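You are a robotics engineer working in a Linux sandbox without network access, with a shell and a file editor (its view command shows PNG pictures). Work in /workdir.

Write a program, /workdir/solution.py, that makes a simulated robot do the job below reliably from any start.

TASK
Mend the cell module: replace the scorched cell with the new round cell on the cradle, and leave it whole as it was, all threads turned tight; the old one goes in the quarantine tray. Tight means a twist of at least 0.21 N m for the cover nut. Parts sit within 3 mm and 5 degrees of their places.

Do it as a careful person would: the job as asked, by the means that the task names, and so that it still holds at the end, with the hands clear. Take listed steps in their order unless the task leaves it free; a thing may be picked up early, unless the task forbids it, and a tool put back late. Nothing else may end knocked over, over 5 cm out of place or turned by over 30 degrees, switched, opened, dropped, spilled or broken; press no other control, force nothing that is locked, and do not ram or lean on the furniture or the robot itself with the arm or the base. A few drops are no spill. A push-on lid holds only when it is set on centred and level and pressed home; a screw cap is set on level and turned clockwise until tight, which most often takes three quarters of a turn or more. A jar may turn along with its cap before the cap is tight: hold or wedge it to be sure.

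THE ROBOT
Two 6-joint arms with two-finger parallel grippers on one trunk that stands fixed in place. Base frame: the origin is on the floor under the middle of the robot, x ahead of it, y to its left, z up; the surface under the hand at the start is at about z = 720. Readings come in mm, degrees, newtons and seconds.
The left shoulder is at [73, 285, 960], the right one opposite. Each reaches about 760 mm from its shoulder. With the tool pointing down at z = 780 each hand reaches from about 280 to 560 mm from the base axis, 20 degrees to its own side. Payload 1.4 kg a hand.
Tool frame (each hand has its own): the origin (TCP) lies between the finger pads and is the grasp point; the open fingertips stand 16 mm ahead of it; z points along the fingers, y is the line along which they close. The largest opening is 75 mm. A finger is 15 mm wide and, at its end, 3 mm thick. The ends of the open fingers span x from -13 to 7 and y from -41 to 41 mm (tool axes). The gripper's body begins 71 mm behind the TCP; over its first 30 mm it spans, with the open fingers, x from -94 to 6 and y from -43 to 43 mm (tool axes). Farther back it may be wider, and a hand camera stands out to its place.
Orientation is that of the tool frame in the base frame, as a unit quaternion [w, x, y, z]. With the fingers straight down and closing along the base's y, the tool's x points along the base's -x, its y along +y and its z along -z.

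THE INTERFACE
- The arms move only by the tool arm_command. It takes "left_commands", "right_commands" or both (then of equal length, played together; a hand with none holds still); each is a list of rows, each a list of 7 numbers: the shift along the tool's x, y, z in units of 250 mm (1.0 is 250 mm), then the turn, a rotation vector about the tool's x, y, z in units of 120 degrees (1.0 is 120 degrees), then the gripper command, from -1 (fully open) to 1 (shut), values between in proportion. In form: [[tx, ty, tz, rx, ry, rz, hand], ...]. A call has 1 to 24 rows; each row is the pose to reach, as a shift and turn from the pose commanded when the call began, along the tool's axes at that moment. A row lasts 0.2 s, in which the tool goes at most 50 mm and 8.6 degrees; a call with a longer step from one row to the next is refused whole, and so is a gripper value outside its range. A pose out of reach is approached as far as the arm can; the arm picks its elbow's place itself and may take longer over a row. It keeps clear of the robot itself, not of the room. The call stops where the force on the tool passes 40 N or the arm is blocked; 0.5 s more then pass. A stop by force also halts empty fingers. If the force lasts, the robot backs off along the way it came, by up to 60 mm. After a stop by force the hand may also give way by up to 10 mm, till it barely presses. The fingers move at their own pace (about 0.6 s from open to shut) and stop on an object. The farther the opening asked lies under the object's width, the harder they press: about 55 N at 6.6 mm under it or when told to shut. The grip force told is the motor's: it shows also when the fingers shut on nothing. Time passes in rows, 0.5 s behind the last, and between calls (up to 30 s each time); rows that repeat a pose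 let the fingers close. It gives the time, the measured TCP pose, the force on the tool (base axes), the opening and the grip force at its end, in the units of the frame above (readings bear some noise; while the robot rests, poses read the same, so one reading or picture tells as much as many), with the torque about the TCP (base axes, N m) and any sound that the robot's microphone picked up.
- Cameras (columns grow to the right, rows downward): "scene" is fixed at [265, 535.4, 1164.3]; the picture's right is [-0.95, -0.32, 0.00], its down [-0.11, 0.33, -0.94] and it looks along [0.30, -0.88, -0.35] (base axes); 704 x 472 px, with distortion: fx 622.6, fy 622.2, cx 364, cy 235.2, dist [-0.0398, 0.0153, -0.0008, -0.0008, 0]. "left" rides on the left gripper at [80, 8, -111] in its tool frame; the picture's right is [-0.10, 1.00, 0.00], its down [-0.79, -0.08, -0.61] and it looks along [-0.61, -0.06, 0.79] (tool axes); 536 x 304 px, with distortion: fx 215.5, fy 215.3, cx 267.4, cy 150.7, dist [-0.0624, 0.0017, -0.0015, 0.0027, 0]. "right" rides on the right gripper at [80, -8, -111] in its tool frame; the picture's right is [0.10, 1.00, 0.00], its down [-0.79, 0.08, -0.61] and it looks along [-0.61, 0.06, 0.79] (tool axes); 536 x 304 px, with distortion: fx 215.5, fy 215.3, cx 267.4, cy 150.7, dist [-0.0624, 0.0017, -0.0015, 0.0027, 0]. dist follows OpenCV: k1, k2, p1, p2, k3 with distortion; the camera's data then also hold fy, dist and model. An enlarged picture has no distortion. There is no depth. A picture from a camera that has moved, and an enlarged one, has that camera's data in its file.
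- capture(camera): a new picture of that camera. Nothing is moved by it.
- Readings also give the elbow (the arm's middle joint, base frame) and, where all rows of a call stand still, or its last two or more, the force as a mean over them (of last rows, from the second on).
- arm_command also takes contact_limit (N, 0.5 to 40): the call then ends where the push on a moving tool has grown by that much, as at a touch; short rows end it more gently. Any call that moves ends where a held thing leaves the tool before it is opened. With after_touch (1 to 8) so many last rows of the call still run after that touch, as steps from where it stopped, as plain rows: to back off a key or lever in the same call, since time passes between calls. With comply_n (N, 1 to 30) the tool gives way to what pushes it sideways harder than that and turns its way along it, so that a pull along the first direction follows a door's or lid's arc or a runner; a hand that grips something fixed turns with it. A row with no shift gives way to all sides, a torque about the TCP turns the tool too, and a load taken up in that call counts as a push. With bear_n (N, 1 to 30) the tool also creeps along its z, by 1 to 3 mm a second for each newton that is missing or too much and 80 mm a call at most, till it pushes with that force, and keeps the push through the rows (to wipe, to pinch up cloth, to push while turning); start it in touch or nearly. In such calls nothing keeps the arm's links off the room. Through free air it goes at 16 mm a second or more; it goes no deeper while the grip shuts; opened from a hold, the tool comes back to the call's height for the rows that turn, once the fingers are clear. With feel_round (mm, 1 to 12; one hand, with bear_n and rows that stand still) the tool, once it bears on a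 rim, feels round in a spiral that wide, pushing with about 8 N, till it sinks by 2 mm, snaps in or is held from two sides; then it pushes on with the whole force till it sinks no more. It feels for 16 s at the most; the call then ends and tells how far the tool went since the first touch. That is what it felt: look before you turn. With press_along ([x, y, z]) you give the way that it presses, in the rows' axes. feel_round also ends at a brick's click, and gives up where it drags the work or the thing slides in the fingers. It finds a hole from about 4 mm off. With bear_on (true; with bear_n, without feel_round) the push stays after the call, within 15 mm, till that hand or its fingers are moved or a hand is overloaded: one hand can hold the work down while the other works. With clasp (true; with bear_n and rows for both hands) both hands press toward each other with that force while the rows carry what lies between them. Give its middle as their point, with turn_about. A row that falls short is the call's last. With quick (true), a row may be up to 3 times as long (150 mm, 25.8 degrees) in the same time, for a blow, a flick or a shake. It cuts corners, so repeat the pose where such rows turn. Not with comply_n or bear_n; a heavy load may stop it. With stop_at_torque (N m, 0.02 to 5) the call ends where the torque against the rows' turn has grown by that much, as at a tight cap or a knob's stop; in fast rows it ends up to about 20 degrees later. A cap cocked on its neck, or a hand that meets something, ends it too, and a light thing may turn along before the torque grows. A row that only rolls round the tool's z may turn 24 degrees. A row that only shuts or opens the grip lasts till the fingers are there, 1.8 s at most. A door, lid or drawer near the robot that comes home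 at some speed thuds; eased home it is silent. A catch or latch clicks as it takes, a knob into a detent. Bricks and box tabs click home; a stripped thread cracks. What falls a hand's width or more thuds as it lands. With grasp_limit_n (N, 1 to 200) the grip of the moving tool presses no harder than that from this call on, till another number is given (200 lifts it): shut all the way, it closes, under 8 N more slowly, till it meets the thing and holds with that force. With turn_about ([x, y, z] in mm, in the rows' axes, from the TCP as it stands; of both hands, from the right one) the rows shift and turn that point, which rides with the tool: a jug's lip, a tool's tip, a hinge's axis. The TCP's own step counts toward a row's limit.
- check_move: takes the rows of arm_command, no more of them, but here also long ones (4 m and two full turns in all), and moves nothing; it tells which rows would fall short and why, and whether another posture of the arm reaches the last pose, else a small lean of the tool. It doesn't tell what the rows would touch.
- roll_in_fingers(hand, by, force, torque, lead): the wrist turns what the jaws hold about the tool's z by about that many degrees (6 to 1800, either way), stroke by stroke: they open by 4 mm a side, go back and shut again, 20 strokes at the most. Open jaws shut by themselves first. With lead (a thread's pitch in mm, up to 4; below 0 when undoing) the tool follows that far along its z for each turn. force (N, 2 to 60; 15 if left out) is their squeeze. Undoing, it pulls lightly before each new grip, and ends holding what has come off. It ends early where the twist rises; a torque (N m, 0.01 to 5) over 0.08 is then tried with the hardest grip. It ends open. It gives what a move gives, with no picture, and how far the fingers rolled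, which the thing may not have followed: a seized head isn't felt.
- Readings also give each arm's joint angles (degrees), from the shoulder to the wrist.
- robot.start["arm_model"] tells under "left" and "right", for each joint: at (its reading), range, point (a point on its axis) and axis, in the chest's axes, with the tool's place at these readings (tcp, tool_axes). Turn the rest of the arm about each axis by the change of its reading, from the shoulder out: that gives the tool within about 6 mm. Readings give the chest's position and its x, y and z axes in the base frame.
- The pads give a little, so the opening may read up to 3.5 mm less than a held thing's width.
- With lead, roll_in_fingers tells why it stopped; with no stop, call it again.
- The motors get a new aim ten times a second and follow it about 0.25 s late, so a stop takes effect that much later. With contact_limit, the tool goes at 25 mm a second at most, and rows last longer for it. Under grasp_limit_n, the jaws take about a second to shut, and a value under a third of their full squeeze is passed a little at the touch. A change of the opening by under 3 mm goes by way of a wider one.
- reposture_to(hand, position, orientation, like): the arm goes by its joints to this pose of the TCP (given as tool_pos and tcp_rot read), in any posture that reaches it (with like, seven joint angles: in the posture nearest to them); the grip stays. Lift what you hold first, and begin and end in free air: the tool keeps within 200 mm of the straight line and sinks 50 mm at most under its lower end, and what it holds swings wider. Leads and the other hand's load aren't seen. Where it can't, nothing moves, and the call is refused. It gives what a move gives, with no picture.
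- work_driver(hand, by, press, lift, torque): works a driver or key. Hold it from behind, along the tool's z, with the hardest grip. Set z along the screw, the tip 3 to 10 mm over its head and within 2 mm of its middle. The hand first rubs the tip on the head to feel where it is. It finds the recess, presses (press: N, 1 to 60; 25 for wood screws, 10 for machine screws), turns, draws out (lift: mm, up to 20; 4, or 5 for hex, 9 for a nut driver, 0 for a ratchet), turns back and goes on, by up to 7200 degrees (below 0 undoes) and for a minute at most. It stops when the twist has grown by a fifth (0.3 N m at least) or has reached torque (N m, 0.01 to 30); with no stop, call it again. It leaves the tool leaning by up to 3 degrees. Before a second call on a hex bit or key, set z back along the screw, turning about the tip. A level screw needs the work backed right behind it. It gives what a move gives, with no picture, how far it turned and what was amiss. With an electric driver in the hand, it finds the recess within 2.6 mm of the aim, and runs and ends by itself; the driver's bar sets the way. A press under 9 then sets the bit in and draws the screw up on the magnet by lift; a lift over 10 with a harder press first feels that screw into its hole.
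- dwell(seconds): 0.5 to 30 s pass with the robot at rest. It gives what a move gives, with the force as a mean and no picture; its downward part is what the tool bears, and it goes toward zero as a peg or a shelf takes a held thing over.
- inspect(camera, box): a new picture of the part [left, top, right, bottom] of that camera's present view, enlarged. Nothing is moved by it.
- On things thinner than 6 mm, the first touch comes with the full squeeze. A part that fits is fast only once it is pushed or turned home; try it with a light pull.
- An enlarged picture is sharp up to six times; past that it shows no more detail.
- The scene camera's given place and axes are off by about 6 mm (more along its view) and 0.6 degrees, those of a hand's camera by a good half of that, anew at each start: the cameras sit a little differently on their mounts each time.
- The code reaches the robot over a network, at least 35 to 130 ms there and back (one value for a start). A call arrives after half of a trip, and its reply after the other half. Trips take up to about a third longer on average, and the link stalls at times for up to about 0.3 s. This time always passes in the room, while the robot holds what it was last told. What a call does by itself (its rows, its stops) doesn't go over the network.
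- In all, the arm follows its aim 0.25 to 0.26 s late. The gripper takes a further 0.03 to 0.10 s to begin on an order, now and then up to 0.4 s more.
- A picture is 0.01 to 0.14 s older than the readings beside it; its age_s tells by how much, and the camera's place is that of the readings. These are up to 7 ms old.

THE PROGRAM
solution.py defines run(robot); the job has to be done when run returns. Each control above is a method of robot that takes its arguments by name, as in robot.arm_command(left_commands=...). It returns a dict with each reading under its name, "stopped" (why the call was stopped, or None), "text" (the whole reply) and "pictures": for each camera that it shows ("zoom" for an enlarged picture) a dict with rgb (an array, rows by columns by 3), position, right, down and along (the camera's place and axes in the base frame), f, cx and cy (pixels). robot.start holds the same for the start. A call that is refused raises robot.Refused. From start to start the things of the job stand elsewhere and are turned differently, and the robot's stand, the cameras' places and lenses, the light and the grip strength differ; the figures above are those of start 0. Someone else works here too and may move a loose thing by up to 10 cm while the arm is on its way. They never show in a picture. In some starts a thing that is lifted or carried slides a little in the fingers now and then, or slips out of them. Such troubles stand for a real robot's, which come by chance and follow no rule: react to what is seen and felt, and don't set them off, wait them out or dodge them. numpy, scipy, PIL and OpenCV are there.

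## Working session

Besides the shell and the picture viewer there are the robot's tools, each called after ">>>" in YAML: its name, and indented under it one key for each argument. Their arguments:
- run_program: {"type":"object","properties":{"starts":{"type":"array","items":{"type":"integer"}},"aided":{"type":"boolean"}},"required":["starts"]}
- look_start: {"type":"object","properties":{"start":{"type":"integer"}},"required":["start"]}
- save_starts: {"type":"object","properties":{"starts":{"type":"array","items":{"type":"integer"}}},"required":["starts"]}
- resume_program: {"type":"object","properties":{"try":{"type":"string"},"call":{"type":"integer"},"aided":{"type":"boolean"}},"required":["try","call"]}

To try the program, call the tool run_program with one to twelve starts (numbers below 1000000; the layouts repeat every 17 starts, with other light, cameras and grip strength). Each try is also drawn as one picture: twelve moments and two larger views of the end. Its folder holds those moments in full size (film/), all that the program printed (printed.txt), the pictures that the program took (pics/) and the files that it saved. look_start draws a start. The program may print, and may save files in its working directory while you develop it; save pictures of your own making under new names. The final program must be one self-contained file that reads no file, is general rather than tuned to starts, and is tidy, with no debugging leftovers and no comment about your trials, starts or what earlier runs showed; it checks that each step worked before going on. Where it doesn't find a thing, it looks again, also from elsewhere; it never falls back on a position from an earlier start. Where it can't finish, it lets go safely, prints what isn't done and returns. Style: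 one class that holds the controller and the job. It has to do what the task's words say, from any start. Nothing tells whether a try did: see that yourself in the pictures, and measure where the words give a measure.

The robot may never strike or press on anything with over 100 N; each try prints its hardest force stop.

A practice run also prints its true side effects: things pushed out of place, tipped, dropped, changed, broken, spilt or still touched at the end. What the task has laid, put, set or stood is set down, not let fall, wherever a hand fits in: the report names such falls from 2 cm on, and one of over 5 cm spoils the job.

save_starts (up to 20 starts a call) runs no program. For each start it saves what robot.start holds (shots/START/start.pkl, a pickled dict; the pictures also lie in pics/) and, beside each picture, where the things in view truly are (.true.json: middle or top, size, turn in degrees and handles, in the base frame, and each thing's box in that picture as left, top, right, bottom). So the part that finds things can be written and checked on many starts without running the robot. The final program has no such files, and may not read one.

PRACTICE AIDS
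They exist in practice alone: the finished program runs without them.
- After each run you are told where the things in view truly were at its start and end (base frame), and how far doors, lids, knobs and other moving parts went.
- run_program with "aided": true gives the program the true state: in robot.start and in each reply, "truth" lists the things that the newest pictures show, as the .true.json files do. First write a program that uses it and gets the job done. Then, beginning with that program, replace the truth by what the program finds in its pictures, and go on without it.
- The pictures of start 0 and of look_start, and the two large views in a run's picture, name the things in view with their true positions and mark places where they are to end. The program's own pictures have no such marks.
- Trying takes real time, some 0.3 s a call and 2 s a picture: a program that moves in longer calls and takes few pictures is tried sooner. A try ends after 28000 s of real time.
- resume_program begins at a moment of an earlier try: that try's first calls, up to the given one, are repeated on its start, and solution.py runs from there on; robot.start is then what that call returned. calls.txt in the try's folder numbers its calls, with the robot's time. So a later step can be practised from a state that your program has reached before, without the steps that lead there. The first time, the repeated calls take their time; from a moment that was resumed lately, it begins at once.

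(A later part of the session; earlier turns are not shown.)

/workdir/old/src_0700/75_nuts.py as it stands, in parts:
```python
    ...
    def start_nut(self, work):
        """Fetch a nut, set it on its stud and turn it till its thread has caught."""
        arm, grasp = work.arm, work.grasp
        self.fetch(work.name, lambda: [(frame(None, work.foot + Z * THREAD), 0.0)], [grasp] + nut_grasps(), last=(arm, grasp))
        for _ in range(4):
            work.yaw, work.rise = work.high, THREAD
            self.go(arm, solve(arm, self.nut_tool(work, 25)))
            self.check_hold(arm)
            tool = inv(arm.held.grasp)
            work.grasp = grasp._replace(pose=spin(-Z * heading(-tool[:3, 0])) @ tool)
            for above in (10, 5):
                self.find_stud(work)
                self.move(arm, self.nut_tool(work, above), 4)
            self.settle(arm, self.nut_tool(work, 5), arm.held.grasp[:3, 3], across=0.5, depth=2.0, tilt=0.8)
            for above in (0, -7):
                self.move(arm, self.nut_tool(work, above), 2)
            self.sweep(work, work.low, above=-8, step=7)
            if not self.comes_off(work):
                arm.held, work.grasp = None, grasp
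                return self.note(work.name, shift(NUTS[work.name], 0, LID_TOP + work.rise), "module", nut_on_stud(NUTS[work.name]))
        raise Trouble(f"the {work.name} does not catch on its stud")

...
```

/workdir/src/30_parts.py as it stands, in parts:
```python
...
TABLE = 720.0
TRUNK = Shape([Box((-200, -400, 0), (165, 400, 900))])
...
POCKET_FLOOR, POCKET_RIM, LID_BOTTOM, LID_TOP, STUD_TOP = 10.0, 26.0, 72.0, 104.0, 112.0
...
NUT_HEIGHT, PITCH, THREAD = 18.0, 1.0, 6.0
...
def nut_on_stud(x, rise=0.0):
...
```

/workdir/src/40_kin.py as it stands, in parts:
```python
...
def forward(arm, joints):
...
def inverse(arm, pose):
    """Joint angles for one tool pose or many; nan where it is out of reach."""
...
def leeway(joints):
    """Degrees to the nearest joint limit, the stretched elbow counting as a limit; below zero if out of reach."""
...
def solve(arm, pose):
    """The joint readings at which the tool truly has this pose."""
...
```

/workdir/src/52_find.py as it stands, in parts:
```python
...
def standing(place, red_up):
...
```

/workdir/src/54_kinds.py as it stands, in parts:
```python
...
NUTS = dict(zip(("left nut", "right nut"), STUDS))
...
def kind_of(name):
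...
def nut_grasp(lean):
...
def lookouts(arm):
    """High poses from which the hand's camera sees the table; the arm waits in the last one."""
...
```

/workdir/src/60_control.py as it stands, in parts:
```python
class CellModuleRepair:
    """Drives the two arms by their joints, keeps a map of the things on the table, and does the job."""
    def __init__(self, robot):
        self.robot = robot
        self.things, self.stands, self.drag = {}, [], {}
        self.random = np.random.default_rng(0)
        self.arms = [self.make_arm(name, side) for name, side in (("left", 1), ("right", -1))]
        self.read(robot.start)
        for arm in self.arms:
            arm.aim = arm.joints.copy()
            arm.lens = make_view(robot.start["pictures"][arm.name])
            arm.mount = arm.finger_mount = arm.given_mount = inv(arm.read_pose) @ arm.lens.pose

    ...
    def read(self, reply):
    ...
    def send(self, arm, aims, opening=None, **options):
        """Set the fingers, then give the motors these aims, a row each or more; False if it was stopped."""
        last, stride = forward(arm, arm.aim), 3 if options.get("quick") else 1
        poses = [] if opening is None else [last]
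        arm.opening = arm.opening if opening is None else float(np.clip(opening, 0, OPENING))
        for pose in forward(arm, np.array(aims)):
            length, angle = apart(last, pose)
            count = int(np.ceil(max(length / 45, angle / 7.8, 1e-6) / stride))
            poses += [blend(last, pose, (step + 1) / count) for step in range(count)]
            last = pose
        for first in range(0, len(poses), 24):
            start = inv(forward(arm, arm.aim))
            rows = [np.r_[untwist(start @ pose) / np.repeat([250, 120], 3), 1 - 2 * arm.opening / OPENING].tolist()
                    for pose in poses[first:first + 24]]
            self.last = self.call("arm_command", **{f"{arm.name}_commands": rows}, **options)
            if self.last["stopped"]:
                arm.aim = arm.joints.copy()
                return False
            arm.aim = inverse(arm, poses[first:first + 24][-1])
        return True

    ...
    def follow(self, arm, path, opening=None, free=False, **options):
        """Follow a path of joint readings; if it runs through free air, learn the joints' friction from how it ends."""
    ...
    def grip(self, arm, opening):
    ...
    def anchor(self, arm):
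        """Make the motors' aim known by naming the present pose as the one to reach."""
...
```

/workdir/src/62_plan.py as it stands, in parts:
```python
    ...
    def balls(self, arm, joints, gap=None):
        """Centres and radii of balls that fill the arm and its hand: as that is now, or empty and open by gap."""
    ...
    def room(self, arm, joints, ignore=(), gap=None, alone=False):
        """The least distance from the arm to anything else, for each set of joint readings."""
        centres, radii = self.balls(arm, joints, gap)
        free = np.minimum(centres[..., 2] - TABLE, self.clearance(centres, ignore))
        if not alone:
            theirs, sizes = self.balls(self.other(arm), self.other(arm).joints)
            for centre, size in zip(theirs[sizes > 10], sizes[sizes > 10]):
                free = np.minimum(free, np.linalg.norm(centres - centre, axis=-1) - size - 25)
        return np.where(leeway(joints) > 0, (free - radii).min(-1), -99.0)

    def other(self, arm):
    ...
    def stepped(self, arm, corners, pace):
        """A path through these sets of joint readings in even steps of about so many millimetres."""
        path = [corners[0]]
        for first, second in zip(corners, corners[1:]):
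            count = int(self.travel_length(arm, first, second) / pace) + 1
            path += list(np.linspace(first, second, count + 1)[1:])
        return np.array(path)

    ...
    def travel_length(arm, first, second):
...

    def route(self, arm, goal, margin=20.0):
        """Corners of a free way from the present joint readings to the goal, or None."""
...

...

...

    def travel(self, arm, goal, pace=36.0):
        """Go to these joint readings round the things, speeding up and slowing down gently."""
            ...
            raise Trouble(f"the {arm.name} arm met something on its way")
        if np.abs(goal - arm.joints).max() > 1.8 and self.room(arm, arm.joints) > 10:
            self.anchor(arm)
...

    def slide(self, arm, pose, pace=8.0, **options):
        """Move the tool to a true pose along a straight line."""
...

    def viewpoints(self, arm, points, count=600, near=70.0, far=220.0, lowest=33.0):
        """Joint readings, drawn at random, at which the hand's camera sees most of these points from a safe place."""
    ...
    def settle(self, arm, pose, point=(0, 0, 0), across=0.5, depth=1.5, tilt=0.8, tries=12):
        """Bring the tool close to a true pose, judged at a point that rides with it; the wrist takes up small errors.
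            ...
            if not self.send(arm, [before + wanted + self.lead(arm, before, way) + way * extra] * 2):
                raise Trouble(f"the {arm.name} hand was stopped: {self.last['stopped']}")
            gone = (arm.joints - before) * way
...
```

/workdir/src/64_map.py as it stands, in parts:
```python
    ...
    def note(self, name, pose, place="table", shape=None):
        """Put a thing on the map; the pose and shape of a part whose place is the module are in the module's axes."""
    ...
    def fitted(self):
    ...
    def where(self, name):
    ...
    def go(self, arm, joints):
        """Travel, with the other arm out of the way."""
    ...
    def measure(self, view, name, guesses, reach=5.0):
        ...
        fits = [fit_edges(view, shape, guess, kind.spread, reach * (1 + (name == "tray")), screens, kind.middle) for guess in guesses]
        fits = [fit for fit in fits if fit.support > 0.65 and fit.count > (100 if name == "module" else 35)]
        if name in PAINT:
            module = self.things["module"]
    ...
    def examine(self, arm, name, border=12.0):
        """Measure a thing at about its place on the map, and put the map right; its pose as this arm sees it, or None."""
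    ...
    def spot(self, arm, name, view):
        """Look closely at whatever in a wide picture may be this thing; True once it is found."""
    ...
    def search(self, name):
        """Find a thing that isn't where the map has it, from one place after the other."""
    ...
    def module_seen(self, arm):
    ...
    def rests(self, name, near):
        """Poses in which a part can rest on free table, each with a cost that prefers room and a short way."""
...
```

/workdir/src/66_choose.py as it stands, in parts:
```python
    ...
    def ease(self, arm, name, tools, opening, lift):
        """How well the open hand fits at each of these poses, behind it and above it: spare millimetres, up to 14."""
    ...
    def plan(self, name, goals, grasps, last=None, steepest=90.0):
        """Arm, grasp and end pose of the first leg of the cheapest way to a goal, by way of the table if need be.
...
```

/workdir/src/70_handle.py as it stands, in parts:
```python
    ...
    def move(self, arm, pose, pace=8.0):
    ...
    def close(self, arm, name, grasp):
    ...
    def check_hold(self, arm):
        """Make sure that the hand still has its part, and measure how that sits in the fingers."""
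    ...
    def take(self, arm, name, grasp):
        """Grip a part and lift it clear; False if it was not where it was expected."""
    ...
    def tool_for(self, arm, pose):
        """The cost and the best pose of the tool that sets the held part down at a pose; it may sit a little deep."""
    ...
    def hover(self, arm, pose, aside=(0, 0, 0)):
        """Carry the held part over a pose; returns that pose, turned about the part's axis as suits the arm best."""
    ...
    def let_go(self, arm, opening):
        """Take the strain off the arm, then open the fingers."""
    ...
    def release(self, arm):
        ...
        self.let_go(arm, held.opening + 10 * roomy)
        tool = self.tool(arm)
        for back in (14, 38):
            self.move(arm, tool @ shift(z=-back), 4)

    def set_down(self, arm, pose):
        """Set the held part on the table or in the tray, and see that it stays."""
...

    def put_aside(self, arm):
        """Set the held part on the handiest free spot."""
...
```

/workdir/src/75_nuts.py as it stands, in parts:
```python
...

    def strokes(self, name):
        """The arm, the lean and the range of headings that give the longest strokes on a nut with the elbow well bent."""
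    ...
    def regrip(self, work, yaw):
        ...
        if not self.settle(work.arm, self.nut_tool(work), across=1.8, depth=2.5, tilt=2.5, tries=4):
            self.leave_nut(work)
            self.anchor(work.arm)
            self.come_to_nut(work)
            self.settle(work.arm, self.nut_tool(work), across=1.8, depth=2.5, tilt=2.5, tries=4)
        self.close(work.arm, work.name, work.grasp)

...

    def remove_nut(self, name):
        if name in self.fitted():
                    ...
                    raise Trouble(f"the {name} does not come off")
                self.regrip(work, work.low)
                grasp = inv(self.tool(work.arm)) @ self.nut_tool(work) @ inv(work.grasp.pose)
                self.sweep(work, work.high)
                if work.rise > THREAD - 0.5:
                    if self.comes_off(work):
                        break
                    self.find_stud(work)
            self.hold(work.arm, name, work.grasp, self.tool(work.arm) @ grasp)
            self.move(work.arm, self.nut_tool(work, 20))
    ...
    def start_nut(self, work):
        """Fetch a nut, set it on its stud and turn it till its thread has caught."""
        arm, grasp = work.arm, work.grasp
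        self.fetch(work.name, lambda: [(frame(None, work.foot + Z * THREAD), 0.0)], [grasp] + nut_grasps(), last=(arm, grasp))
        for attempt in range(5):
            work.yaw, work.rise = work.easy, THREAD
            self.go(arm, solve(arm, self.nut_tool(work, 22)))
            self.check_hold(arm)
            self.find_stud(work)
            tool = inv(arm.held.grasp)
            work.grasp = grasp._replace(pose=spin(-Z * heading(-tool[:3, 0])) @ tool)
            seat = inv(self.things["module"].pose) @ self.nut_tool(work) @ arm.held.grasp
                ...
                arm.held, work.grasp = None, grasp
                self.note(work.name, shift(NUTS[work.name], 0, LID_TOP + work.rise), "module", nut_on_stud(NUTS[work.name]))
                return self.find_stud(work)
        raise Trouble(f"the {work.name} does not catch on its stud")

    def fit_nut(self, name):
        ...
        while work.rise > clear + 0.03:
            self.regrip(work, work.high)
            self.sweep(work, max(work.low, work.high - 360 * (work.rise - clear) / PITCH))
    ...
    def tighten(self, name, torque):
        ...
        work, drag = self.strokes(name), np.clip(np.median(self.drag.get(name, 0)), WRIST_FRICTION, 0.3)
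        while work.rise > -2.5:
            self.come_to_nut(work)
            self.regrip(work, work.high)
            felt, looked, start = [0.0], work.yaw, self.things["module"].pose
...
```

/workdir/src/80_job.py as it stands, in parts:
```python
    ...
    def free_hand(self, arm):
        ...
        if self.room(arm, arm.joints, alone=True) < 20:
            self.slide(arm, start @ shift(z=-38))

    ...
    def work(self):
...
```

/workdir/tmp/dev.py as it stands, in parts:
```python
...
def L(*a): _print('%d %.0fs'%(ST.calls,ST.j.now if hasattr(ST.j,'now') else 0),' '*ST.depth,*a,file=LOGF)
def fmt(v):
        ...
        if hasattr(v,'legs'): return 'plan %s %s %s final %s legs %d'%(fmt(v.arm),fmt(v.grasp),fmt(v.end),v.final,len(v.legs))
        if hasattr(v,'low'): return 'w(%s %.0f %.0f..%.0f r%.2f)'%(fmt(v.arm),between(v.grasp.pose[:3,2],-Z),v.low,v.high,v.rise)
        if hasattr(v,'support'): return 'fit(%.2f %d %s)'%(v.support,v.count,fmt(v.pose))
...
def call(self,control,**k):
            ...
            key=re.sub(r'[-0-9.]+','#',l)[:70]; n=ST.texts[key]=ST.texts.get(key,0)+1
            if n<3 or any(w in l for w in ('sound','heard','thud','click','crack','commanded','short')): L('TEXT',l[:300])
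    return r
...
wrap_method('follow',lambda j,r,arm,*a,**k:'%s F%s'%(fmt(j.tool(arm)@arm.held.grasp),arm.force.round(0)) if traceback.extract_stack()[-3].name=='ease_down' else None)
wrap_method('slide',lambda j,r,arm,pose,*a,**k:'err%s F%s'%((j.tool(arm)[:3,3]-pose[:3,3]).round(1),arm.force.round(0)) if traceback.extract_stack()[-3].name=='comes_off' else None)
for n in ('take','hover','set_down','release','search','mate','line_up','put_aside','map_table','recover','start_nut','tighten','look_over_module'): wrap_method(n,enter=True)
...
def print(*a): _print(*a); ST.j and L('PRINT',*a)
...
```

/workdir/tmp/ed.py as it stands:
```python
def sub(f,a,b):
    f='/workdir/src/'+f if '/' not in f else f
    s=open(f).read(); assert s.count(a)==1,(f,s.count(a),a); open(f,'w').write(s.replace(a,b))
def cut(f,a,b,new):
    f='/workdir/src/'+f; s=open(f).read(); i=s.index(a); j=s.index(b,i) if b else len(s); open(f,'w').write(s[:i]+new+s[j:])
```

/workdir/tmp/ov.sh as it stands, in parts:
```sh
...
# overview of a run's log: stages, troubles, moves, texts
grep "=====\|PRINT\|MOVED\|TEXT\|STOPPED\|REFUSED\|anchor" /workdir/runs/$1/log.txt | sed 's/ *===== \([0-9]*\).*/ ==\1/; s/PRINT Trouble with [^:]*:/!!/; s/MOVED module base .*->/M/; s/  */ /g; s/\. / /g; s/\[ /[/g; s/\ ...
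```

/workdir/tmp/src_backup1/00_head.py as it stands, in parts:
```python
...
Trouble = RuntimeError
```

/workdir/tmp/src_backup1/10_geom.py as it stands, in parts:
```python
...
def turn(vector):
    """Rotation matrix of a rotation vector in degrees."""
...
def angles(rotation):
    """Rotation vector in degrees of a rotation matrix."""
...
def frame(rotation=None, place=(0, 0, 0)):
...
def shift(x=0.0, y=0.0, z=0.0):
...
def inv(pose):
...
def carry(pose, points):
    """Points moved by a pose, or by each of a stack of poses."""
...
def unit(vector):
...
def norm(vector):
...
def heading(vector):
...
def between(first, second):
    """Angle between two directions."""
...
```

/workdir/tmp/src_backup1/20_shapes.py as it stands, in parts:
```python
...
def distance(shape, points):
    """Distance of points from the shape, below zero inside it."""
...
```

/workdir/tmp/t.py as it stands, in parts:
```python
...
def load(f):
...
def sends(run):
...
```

```bash
cd /workdir/tmp; cat > t21.py <<'E'
from t import *
def show(run,a,b,arm=None):
    for s in sends(run):
        if a<=s.call<=b and arm in(None,s.arm[0]): print(s.call,s.arm[0],s.by[-2][:7],len(s.aims),'aim',s.aims[-1].round(0),'lag',(s.aims[-1]-s.after).round(1),'F',s.F.round(0),'g',s.gap1)
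if __name__=='__main__':
  show('040_start25',59,65,'r'); print(); show('040_start25',237,243,'l'); print(); show('040_start23',654,660,'l');print(); show('040_start24',170,174);print(); show('040_start25',326,338,'r')
E
python3 t21.py | sed 's/  */ /g; s/\[ /[/g; s/\. / /g'
```

```text
60 r travel 30 aim [50 51 42 76 108 84.] lag [-0.5 0.7 -1.1 0.6 -0.7 0.5] F [-8 -9 -4.] g 75.0
62 r travel 14 aim [23 56 42 62 71 32.] lag [-0.4 0.8 1.1 -1.5 -0.9 -0.8] F [-12 -4 -1.] g 75.0
64 r travel 2 aim [24 53 44 62 71 32.] lag [0.1 -2.1 0.7 -0.8 -0.7 -0.7] F [15 7 3.] g 75.0

237 l slide 5 aim [29 57 42 69 85 -44.] lag [0 -3.2 -1.5 0.4 0.5 -0.4] F [-2 1 -9.] g 53.8
238 l slide 5 aim [29 61 37 73 85 -44.] lag [-0.1 -0.3 -0.2 -0.1 0.5 0 ] F [-11 6 -4.] g 53.8
240 l travel 20 aim [-14 75 31 63 89 -25.] lag [-0.6 -0.4 0.8 -1.6 0.4 0.5] F [-1 -0 -1.] g 53.8
242 l travel 2 aim [-14 71 33 63 87 -26.] lag [-0.4 -3.7 0.7 -1.3 -0.5 -0.1] F [6 1 -6.] g 53.8

654 l let_go 1 aim [21 58 47 68 69 -78.] lag [0.1 -0 0.1 -0.1 0 -0.1] F [-3 -0 0.] g 46.4
655 l slide 6 aim [21 60 36 78 70 -80.] lag [0.3 1 0 0.3 0.8 -0.6] F [-13 4 -2.] g 46.4
656 l come_to 1 aim [21 60 36 78 70 -80.] lag [0.3 1 0 0.2 0.8 -0.5] F [-13 4 -2.] g 46.4
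657 l travel 3 aim [21 57 38 77 70 -78.] lag [0.1 -2.2 2.6 -1.6 0.6 0.6] F [10 -3 1.] g 46.4
659 l travel 2 aim [21 57 38 76 70 -79.] lag [0.3 -2 0.6 -0.7 0.5 0.1] F [13 -4 1.] g 46.4

170 l sweep 12 aim [-2 62 44 59 53 -69.] lag [-0.4 1.2 -0.8 0.7 -1 -0.5] F [-14 -3 -1.] g 41.7
171 l close 1 aim [-2 62 44 59 53 -69.] lag [-0.2 1 -0.5 1.7 -1 -0 ] F [-16 -2 1.] g 26.1
172 l sweep 12 aim [16 60 50 54 134 69.] lag [1.8 0.8 -0.8 2.2 -2.5 1.3] F [-11 10 -0.] g 25.7
173 l sweep 12 aim [-2 62 44 59 53 -69.] lag [-16 3.9 -6.6 7.9 -83.7 -136.8] F [-0 1 -1.] g 41.7
174 l regrip 2 aim [18 62 46 49 134 37.] lag [1.8 -10.6 24.8 -25.4 -4.4 -45 ] F [-8 2 1.] g 42.1

326 r slide 5 aim [54 42 121 -26 128 40.] lag [0.2 1.5 -0.3 -0.6 -0.6 0.9] F [-4 -5 7.] g 31.6
327 r release 2 aim [54 40 122 -26 129 39.] lag [0.1 0.1 0 0 -0.1 0.2] F [-2 -1 3.] g 31.6
328 r let_go 1 aim [54 40 122 -26 129 39.] lag [0.1 0.1 0 -0 -0.1 0.2] F [-1 -2 1.] g 53.6
329 r slide 5 aim [56 36 124 -23 131 41.] lag [0.8 -1.4 1.1 0.3 1.3 0.9] F [4 4 -5.] g 53.6
330 r slide 8 aim [58 32 127 -20 132 44.] lag [0.8 -1.6 1 1 1.1 1 ] F [4 4 -4.] g 53.6
336 r free_ha 1 aim [58 34 126 -21 131 43.] lag [0.1 -0.1 0 0.1 0 0 ] F [0 0 -1.] g 71.6
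337 r travel 22 aim [-21 -13 106 64 75 -29.] lag [-0.4 -1 -1.3 0.9 -0.7 -0.7] F [1 2 -5.] g 71.6
```

```bash
cd /workdir/tmp; cat > t23.py <<'E'
from t import *
st=pickle.load(open('/workdir/shots/0/start.pkl','rb')); print(st['arm_model']['left']['range'],st['arm_model']['right']['range'])
Q=np.array([s.after for f in glob.glob('/workdir/runs/0[34]*/sends.pkl') for s in sends(f.split('/')[-2])])
print(len(Q),Q.min(0),Q.max(0)); print(Q[np.argsort(Q[:,4])[:6]].round(0)); print(Q[np.argsort(-Q[:,4])[:12]].round(0))
E
python3 t23.py| sed 's/  */ /g; s/\[ /[/g; s/\. / /g'; grep -h "out of reach" ../runs/040_start24/log.txt | cut -c1-330 | sed -n '1p;4p;8p'
```

```text
[[-148.0, 173.0], [-88.0, 118.0], [0.0, 0.0], [2.0, 175.0], [-88.0, 88.0], [2.0, 178.0], [-118.0, 118.0]] [[-148.0, 173.0], [-88.0, 118.0], [0.0, 0.0], [2.0, 175.0], [-88.0, 88.0], [2.0, 178.0], [-118.0, 118.0]]
5902 [-65.8 -20.7 17.8 -54.2 35.2 -113.2] [67.9 83 149.9 82.8 146.1 117.5]
[[24 72 41 73 35 -102.]
 [-7 28 123 23 41 -83.]
 [-7 28 123 23 41 -83.]
 [-3 30 125 14 41 -77.]
 [-1 32 125 10 42 -74.]
 [-1 32 125 10 42 -74.]]
[[14 23 134 20 146 87.]
 [7 26 138 3 146 75.]
 [7 26 138 3 146 75.]
 [9 25 137 9 146 79.]
 [7 26 138 3 146 75.]
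 [13 23 135 20 146 86.]
 [6 26 138 3 145 74.]
 [6 26 138 4 144 75.]
 [6 24 138 6 144 75.]
 [6 19 137 11 144 74.]
 [51 12 123 16 140 -32.]
 [18 74 19 76 139 84.]]
124 232s  TEXT left hand out of reach, approached as far as the arm can: row 1 (row 1: the arm can't take that pose from this posture; short by 0.0 mm and 3.0 degrees)
131 240s  TEXT left hand out of reach, approached as far as the arm can: row 1 (row 1: joint 6 at its end (1 is at the shoulder); short by 2.0 mm and 5.0 degrees)
180 335s  TEXT left hand out of reach, approached as far as the arm can: row 1 (row 1: joint 6 at its end (1 is at the shoulder); short by 3.0 mm and 8.0 degrees)
```

```bash
cd /workdir/tmp; cat >> t.py <<'E'
def state(name):
    def cv(o):
        t=o[0]
        if t=='NS': return SimpleNamespace(**{k:cv(v) for k,v in o[1].items()})
        if t=='NT': return globals()[o[1]](*[cv(v) for v in o[2]])
        if t=='L': return [cv(v) for v in o[1]]
        if t=='T': return tuple(cv(v) for v in o[1])
        if t=='D': return {k:cv(v) for k,v in o[1].items()}
        return o[1]
    j=CellModuleRepair.__new__(CellModuleRepair); vars(j).update(cv(pickle.load(open('/workdir/runs/'+name+'.pkl','rb')))); return j
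E
cat > t24.py <<'E'
from t import *
j=state('040_start25/s6'); L,R=j.arms
s=[s for s in sends('040_start25') if s.call==330][0]
R.joints=s.after; R.opening=54; L.joints=lookouts(L)[-1]; j.note('new cell',standing((404.5,3.6,755),False))
goal=lookouts(R)[-1]; print(j.room(R,np.array([R.joints,goal])), [j.route(R,goal) is not None for _ in range(8)])
p=j.stepped(R,[R.joints,goal],10.); print(j.room(R,p).round(0)[:30])
c,r=j.balls(R,p[6]); 
for n,t in j.things.items():
    print(n,t.place,(distance(t.shape,carry(inv(j.where(n) if t.place!='module' else j.things['module'].pose),c))-r).min().round(0),end='; ')
print('trunk',(distance(TRUNK,c)-r).min(), 'table',(c[:,2]-r).min()-TABLE)
E
python3 t24.py
```

```text
[ 17.74 174.27] [False, False, False, True, True, False, True, False]
[ 18.   8.  -1.  -7.  -7.  -4.   3.  13.  23.  33.  43.  53.  63.  73.  84.  86.  89.  93.  98. 102. 108. 113. 118. 119. 121. 123. 124. 126. 128. 129.]Traceback (most recent call last):
  File "/workdir/tmp/t24.py", line 9, in <module>
    print(n,t.place,(distance(t.shape,carry(inv(j.where(n) if t.place!='module' else j.things['module'].pose),c))-r).min().round(0),end='; ')
    ~~~~~^^^^^^^^^^^^^^^^^^^^^^^^^^^^^^^^^^^^^^^^^^^^^^^^^^^^^^^^^^^^^^^^^^^^^^^^^^^^^^^^^^^^^^^^^^^^^^^^^^^^^^^^^^^^^^^^^^^^^^^^^^^^^^^^^^^^
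TypeError: print() got an unexpected keyword argument 'end'
```

```bash
cd /workdir; for s in 24 25 21 23; do echo "--- $s"; grep "compare\|ease_down\|line_up>\|follow\|comes_off\|slide . = " runs/040_start$s/log.txt | sed 's/^\([0-9]*\) .*line_up> . <\([-0-9.]*\) .*/\n\1 LU\2/; s/.*compare . \(.\) = None.*/\1x/; s/.*compare . \(.\) .*part\[\([0-9.]*\) \([0-9]*\)\].*/\1\3/; s/.*follow . = True <[-0-9.]* [-0-9.]* \([0-9]*\).*/\1/; s/.*ease_down.*= \(.\).*/[\1]/; s/.*comes_off w(. \([0-9]*\) .* r\([0-9.]*\)) = \(.\).*/<l\1 r\2 \3>/; s/.*slide . = True err\[ *[-0-9.]* *[-0-9.]* *\([-0-9.]*\) *\].*/p\1/' | tr '\n' ' ' | sed 's/  */ /g'; echo; done
```

```text
--- 24
p-8.6 <l42 r5.78 F> p-10.9 <l42 r6.14 F> p-3.6 <l42 r6.50 T> p-7.8 <l13 r5.83 F> p-3.7 <l13 r6.42 T> 399 LU-18.8 L119 R106 771 763 [T] 439 LU0.0 R186 R222 750 748 749 738 731 724 718 [T] 486 LU-93.8 L43 R26 p-11.7 <l30 r5.65 F> 603 LU94.0 L48 R27 p-10.2 <l9 r5.40 F> 
--- 25
p-12.4 <l8 r5.97 F> p-1.5 <l8 r6.57 T> p-8.2 <l42 r5.67 F> p-7. <l42 r6.00 F> p-8.8 <l42 r6.33 F> p-1.7 <l42 r6.67 T> 357 LU-18.8 L94 R93 772 765 [T] 398 LU0.0 R169 R211 752 744 735 727 720 [T] 446 LU-94.3 L47 R23 p-12.6 <l8 r5.40 F> 517 LU94.2 R45 L41 p-9.8 <l37 r5.67 F> 
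--- 21
p-11.9 <l18 r5.67 F> p-1.7 <l18 r6.14 T> p-12.4 <l8 r5.97 F> p0.7 <l8 r6.57 T> 351 LU-18.7 R109 L107 774 765 [T] 394 LU0.0 L185 L132 753 748 748 740 733 726 721 [T] 
--- 23
p-11.6 <l18 r5.78 F> p1.1 <l24 r6.25 T> p-10.9 <l30 r5.83 F> p-11. <l30 r6.25 F> p-0.3 <l30 r6.67 T> 353 LU-18.8 L110 R116 781 [F] 367 LU-18.8 L111 R120 774 766 [T] 410 LU0.0 R177 R250 759 [F] 428 LU0.0 R190 R268 754 750 748 747 731 721 [T] 473 LU-93.8 L41 R43 R44 p-12.5 <l17 r5.62 F> 546 LU94.0 L44 R37 p-11.2 <l23 r5.64 F> 
```

```bash
cd /workdir/tmp; python3 - <<'E'
from ed import *
sub('64_map.py','''        fits = [fit for fit in fits if fit.support > 0.65 and fit.count > (100 if name == "module" else 35)]
''','''        fits = [fit for fit in fits if fit.support > 0.65 and fit.count > (35 if name != "module" else 55 if fit.support > 0.88 else 100)]
''')
sub('62_plan.py','''        return np.where(leeway(joints) > 0, (free - radii).min(-1), -99.0)
''','''        return (free - radii).min(-1)
''')
sub('62_plan.py','''            count = int(self.travel_length(arm, first, second) / pace) + 1
''','''            count = int(np.ceil(self.travel_length(arm, first, second) / pace - 1e-6))
''')
cut('62_plan.py','    def route(','    def travel(','''    def route(self, arm, goal):
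        """Corners of a free way from the present joint readings to the goal, or None; from tight ends it leads away."""
        start, lift = arm.joints, np.array([0, -1.0, 0.2, 0.6, 0, 0])
        ends = self.room(arm, np.array([start, goal]))
        if ends[1] < -20 or leeway(goal) < -4:
            return None

        def escapes(joints):
            found = inverse(arm, np.array([shift(z=up) @ forward(arm, joints) @ shift(z=-back)
                                           for up, back in ((45, 0), (0, 45), (110, 0), (60, 60))]))
            return [joints + lift * degrees for degrees in (0, 6, 14, 30)] + list(found[leeway(found) > 0])

        def free(corners, margin, growth):
            path = self.stepped(arm, corners, 10.0)
            gone = np.arange(len(path)) * growth
            needed = np.minimum(margin, np.minimum(ends[0] - 1 + gone, ends[1] - 1 + gone[::-1]))
            return leeway(path).min() > min(0, leeway(start), leeway(goal)) - 0.5 and (self.room(arm, path) > needed).all()

        ways = sorted(([start, first, second, goal] for first in escapes(start) for second in escapes(goal)),
                      key=lambda way: np.linalg.norm(np.diff(way, axis=0), axis=1).sum())
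        for spread in np.linspace(3, 25, 60):
            first, second = (end + lift * self.random.uniform(0, 30) + self.random.normal(0, spread, 6) for end in (start, goal))
            ways.append([start, first, second, goal])
        return next((way for limits in ((20, 1.5), (12, 0.3)) for way in ways if free(way, *limits)), None)

''')
sub('62_plan.py','if np.abs(goal - arm.joints).max() > 1.8 and','if (np.abs(goal - arm.joints) > (1.8, 3, 3.5, 2.8, 1.8, 1.8)).any() and')
sub('62_plan.py','''    def viewpoints(''','''    def draw_back(self, arm, length):
        """Move the tool back along itself, or else up or toward the shoulder, whichever is within reach."""
        start = self.tool(arm)
        ends = [start @ shift(z=-length), shift(z=length) @ start, shift(*length * unit(arm.root - start[:3, 3])) @ start]
        return self.slide(arm, next((end for end in ends if leeway(solve(arm, end)) > -3), ends[-1]), 4)

    def viewpoints(''')
sub('60_control.py','''            if self.last["stopped"]:
                arm.aim = arm.joints.copy()
                return False
''','''            if self.last["stopped"] or "out of reach" in self.last["text"]:
                arm.aim, self.reason = arm.joints.copy(), self.last["stopped"] or "out of reach"
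                return False
''')
s=open('../src/60_control.py').read().replace('self.last = self.call','reply = self.call').replace('self.last[','reply['); open('../src/60_control.py','w').write(s)
for f in ('62_plan.py','70_handle.py'): sub(f,"{self.last['stopped']}","{self.reason}")
sub('60_control.py','self.random = np.random.default_rng(0)','self.random, self.reason = np.random.default_rng(0), None')
sub('80_job.py','            self.slide(arm, start @ shift(z=-38))','            self.draw_back(arm, 38)')
sub('70_handle.py','''        tool = self.tool(arm)
        for back in (14, 38):
            self.move(arm, tool @ shift(z=-back), 4)
''','''        for length in (14, 24):
            self.draw_back(arm, length)
''')
cut('70_handle.py','    def put_aside(',None,'''    def handiest(self, arm, goals):
        """Of poses with their costs, the best one for the held part as it sits in the fingers, or None."""
        best = (np.inf, None)
        for pose, cost in sorted(goals, key=lambda goal: goal[1]):
            if cost + 2 < best[0] and norm((carry(pose, kind_of(arm.held.name).middle) - arm.root)[:2]) < 720:
                best = min(best, (cost + self.tool_for(arm, pose)[0], pose), key=lambda choice: choice[0])
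        return best[1]

    def put_aside(self, arm):
        """Set the held part on the handiest free spot."""
        pose = self.handiest(arm, self.rests(arm.held.name, self.tool(arm)[:3, 3]))
        if pose is None:
            raise Trouble(f"there is no free spot for the {arm.held.name}")
        self.set_down(arm, self.hover(arm, pose))

    def fetch(self, name, goals, grasps, **limits):
        """Take a part with an arm and a grasp that can bring it to a goal; goals gives their poses and costs anew."""
        for _ in range(8):
            if self.things[name].place == "lost":
                self.search(name)
            leg = self.plan(name, goals(), grasps, **limits)
            if self.take(leg.arm, name, leg.grasp):
                end = self.handiest(leg.arm, [(leg.end, 0.0)])
                if end is None and leg.final:
                    end = self.handiest(leg.arm, goals())
                if end is None:
                    self.put_aside(leg.arm)
                elif leg.final:
                    return leg.arm, end
                else:
                    self.set_down(leg.arm, self.hover(leg.arm, end))
        raise Trouble(f"the {name} could not be picked up")
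''')
cut('75_nuts.py','    def strokes(','    def remove_nut(','''    def headings(self, arm, name, foot, grasp):
        """The longest run of headings at which a hand fits to a nut with the elbow well bent, and the elbow's angles."""
        yaws = heading(foot - arm.root) + np.arange(-110, 111, 5.0)
        tools = np.array([frame(turn(Z * yaw), foot + 2 * Z) for yaw in yaws]) @ grasp.pose
        elbow = np.nan_to_num(solve(arm, shift(z=20) @ tools)[:, 2])
        good = (self.ease(arm, name, tools, grasp.opening, 20) > 4) & (elbow > 39)
        run = max(np.split(np.arange(len(yaws)), np.flatnonzero(~good)), key=len)[1:]
        return yaws[run], elbow[run]

    def strokes(self, name):
        """The work on a nut: the arm and the lean that give the longest strokes, and how far the nut has risen."""
        foot, choices = carry(self.things["module"].pose, (NUTS[name], 0, LID_TOP)), []
        for arm in self.arms:
            for lean in (8, 13, 18, 24, 30, 36, 42, 48):
                yaws, elbow = self.headings(arm, name, foot, nut_grasp(lean))
                if len(yaws) > 8:
                    choices.append((np.ptp(yaws) - 1.5 * lean + 3 * min(52, elbow.max()), arm, nut_grasp(lean), yaws.mean()))
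        if not choices:
            raise Trouble(f"no arm can turn the {name}")
        _, arm, grasp, yaw = max(choices, key=lambda choice: choice[0])
        rise = self.things[name].pose[2, 3] - LID_TOP if name in self.fitted() else THREAD
        return SimpleNamespace(name=name, arm=arm, grasp=grasp, foot=foot, rise=rise, yaw=yaw)

    def find_stud(self, work):
        """See where the stud leaves the lid, and set the ends of the strokes and the last heading that is far from stretched."""
        work.foot = carry(self.module_seen(work.arm), (NUTS[work.name], 0, LID_TOP))
        yaws, elbow = self.headings(work.arm, work.name, work.foot, work.grasp)
        if len(yaws) < 6:
            raise Trouble(f"there is no room to turn the {work.name}")
        work.low, work.high, work.easy = yaws[0], yaws[-1], yaws[elbow > min(54, elbow.max() - 2)][-1]

    @staticmethod
    def nut_tool(work, above=0.0, yaw=None):
        """The tool's pose at a nut on its stud."""
        return frame(turn(Z * (work.yaw if yaw is None else yaw)), work.foot + Z * (work.rise + above)) @ work.grasp.pose

    def sweep(self, work, yaw, opening=None, above=0.0, step=19.0):
        """Swing the hand about the stud to a heading: with the fingers opened, or else turning the nut.

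        It goes slower where the arm's big joints have to move much, since they would rock the module.
        """
        climb, shares = 0.0 if opening else PITCH * (yaw - work.yaw) / 360, np.linspace(0, 1, 60)

        def joints(shares):
            return solve(work.arm, np.array([self.nut_tool(work, above + share * climb, work.yaw + share * (yaw - work.yaw))
                                             for share in shares]))

        moves = np.abs(np.diff(joints(shares)[:, :5], axis=0)).max(1)
        if not np.isfinite(moves).all():
            raise Trouble(f"the hand cannot follow the {work.name}")
        rows = np.r_[0, np.cumsum(np.maximum(moves / (8.0 if opening else 3.5), abs(yaw - work.yaw) / 59 / step) + 1e-6)]
        count = int(rows[-1]) + 1
        shares = np.interp(np.r_[0.3, np.arange(1, count), count - 0.3, count] / count, rows / rows[-1], shares)
        if not self.follow(work.arm, joints(shares), opening, quick=step > 8):
            raise Trouble(f"the hand was stopped at the {work.name}: {self.reason}")
        work.yaw, work.rise = yaw, work.rise + climb
        if work.name in self.fitted():
            self.things[work.name].pose[2, 3] = LID_TOP + work.rise

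    def come_to_nut(self, work):
        """Bring the open fingers round a nut on its stud."""
        self.grip(work.arm, work.grasp.opening + 4)
        self.go(work.arm, solve(work.arm, self.nut_tool(work, 30)))
        self.find_stud(work)
        self.move(work.arm, self.nut_tool(work))

    def regrip(self, work, end):
        """Open, swing back to the "low" or "high" end of the strokes and close on the nut again."""
        arm = work.arm
        if norm((self.tool(arm) - self.nut_tool(work))[:2, 3]) > 3:
            self.let_go(arm, work.grasp.opening)
            self.find_stud(work)
            self.move(arm, self.nut_tool(work))
        self.sweep(work, getattr(work, end), work.grasp.opening)
        if not self.settle(arm, self.nut_tool(work), across=1.8, depth=2.5, tilt=2.5, tries=4):
            self.anchor(arm)
            self.find_stud(work)
            self.move(arm, self.nut_tool(work))
            self.settle(arm, self.nut_tool(work), across=1.8, depth=2.5, tilt=2.5, tries=4)
        self.close(arm, work.name, work.grasp)

    def leave_nut(self, work):
        self.let_go(work.arm, work.grasp.opening + 4)
        self.move(work.arm, self.nut_tool(work, 22))

    def comes_off(self, work):
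        """Pull lightly at the gripped nut; True if the hand parts from the module, which may be lifted along."""
        arm, start = work.arm, self.tool(work.arm)

        def height():
            seen = self.examine(arm, "module")
            return self.tool(arm)[2, 3] - (work.foot if seen is None else carry(seen, (NUTS[work.name], 0, LID_TOP)))[2]

        before = height()
        self.move(arm, shift(z=12.5) @ start)
        if self.tool(arm)[2, 3] - start[2, 3] > 4.5 and height() - before > 5:
            return True
        self.move(arm, start, 5)
        return False

''')
sub('75_nuts.py','self.regrip(work, work.low)','self.regrip(work, "low")')
s=open('../src/75_nuts.py').read().replace('self.regrip(work, work.high)','self.regrip(work, "high")'); open('../src/75_nuts.py','w').write(s)
sub('75_nuts.py','''                if work.rise > THREAD - 0.5:
                    if self.comes_off(work):
                        break
                    self.find_stud(work)
''','''                if work.rise > THREAD - 0.3 and self.comes_off(work):
                    break
''')
sub('75_nuts.py','''            work.yaw, work.rise = work.easy, THREAD
            self.go(arm, solve(arm, self.nut_tool(work, 22)))
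            self.check_hold(arm)
            self.find_stud(work)
            tool = inv(arm.held.grasp)
''','''            work.yaw, work.rise, work.grasp = middle, THREAD, grasp
            self.go(arm, solve(arm, self.nut_tool(work, 22)))
            self.find_stud(work)
            work.yaw = work.easy
            self.go(arm, solve(arm, self.nut_tool(work, 22)))
            self.check_hold(arm)
            tool = inv(arm.held.grasp)
''')
sub('75_nuts.py','arm, grasp = work.arm, work.grasp\n','arm, grasp, middle = work.arm, work.grasp, work.yaw\n')
sub('75_nuts.py','''                self.note(work.name, shift(NUTS[work.name], 0, LID_TOP + work.rise), "module", nut_on_stud(NUTS[work.name]))
                return self.find_stud(work)
''','''                return self.note(work.name, shift(NUTS[work.name], 0, LID_TOP + work.rise), "module", nut_on_stud(NUTS[work.name]))
''')
sub('75_nuts.py','''        while work.rise > -2.5:
            self.come_to_nut(work)
''','''        self.come_to_nut(work)
        while work.rise > -2.5:
''')
sub('75_nuts.py','''            self.leave_nut(work)
        raise Trouble(f"the {name} does not get tight")''','''            self.let_go(work.arm, work.grasp.opening)
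        raise Trouble(f"the {name} does not get tight")''')
sub('/workdir/tmp/dev.py',"if hasattr(v,'low'): return 'w(%s %.0f %.0f..%.0f r%.2f)'%(fmt(v.arm),between(v.grasp.pose[:3,2],-Z),v.low,v.high,v.rise)","if hasattr(v,'rise'): return 'w(%s %.0f %.0f..%.0f r%.2f)'%(fmt(v.arm),between(v.grasp.pose[:3,2],-Z),getattr(v,'low',0),getattr(v,'high',0),v.rise)")
sub('/workdir/tmp/dev.py',"if traceback.extract_stack()[-3].name=='comes_off' else None","if traceback.extract_stack()[-4].name=='comes_off' else None")
sub('/workdir/tmp/dev.py',"if n<3 or any","if l!='taken' and (n<3 or any")
sub('/workdir/tmp/dev.py',"'commanded','short')): L(","'commanded','short'))): L(")
E
cd ..; sed -n '/def start_nut/,/def fit_nut/p' src/75_nuts.py; ./build.sh; cd tmp; python3 t24.py 2>&1 | head -1
```

```text
    def start_nut(self, work):
        """Fetch a nut, set it on its stud and turn it till its thread has caught."""
        arm, grasp, middle = work.arm, work.grasp, work.yaw
        self.fetch(work.name, lambda: [(frame(None, work.foot + Z * THREAD), 0.0)], [grasp] + nut_grasps(), last=(arm, grasp))
        for attempt in range(5):
            work.yaw, work.rise, work.grasp = middle, THREAD, grasp
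            self.go(arm, solve(arm, self.nut_tool(work, 22)))
            self.find_stud(work)
            work.yaw = work.easy
            self.go(arm, solve(arm, self.nut_tool(work, 22)))
            self.check_hold(arm)
            tool = inv(arm.held.grasp)
            work.grasp = grasp._replace(pose=spin(-Z * heading(-tool[:3, 0])) @ tool)
            seat = inv(self.things["module"].pose) @ self.nut_tool(work) @ arm.held.grasp
            work.foot = self.line_up(arm, seat, STUD_TOP - LID_TOP - THREAD, 0.4 * attempt * (attempt > 1))[:3, 3] - Z * THREAD
            for above in (0, -7):
                self.move(arm, self.nut_tool(work, above), 2)
            self.sweep(work, work.low, above=-8, step=7)
            if not self.comes_off(work):
                arm.held, work.grasp = None, grasp
                return self.note(work.name, shift(NUTS[work.name], 0, LID_TOP + work.rise), "module", nut_on_stud(NUTS[work.name]))
        raise Trouble(f"the {work.name} does not catch on its stud")

    def fit_nut(self, name):
smoke ok at reposture_to
[ 17.74 174.27] [True, True, True, True, True, True, True, True]
```

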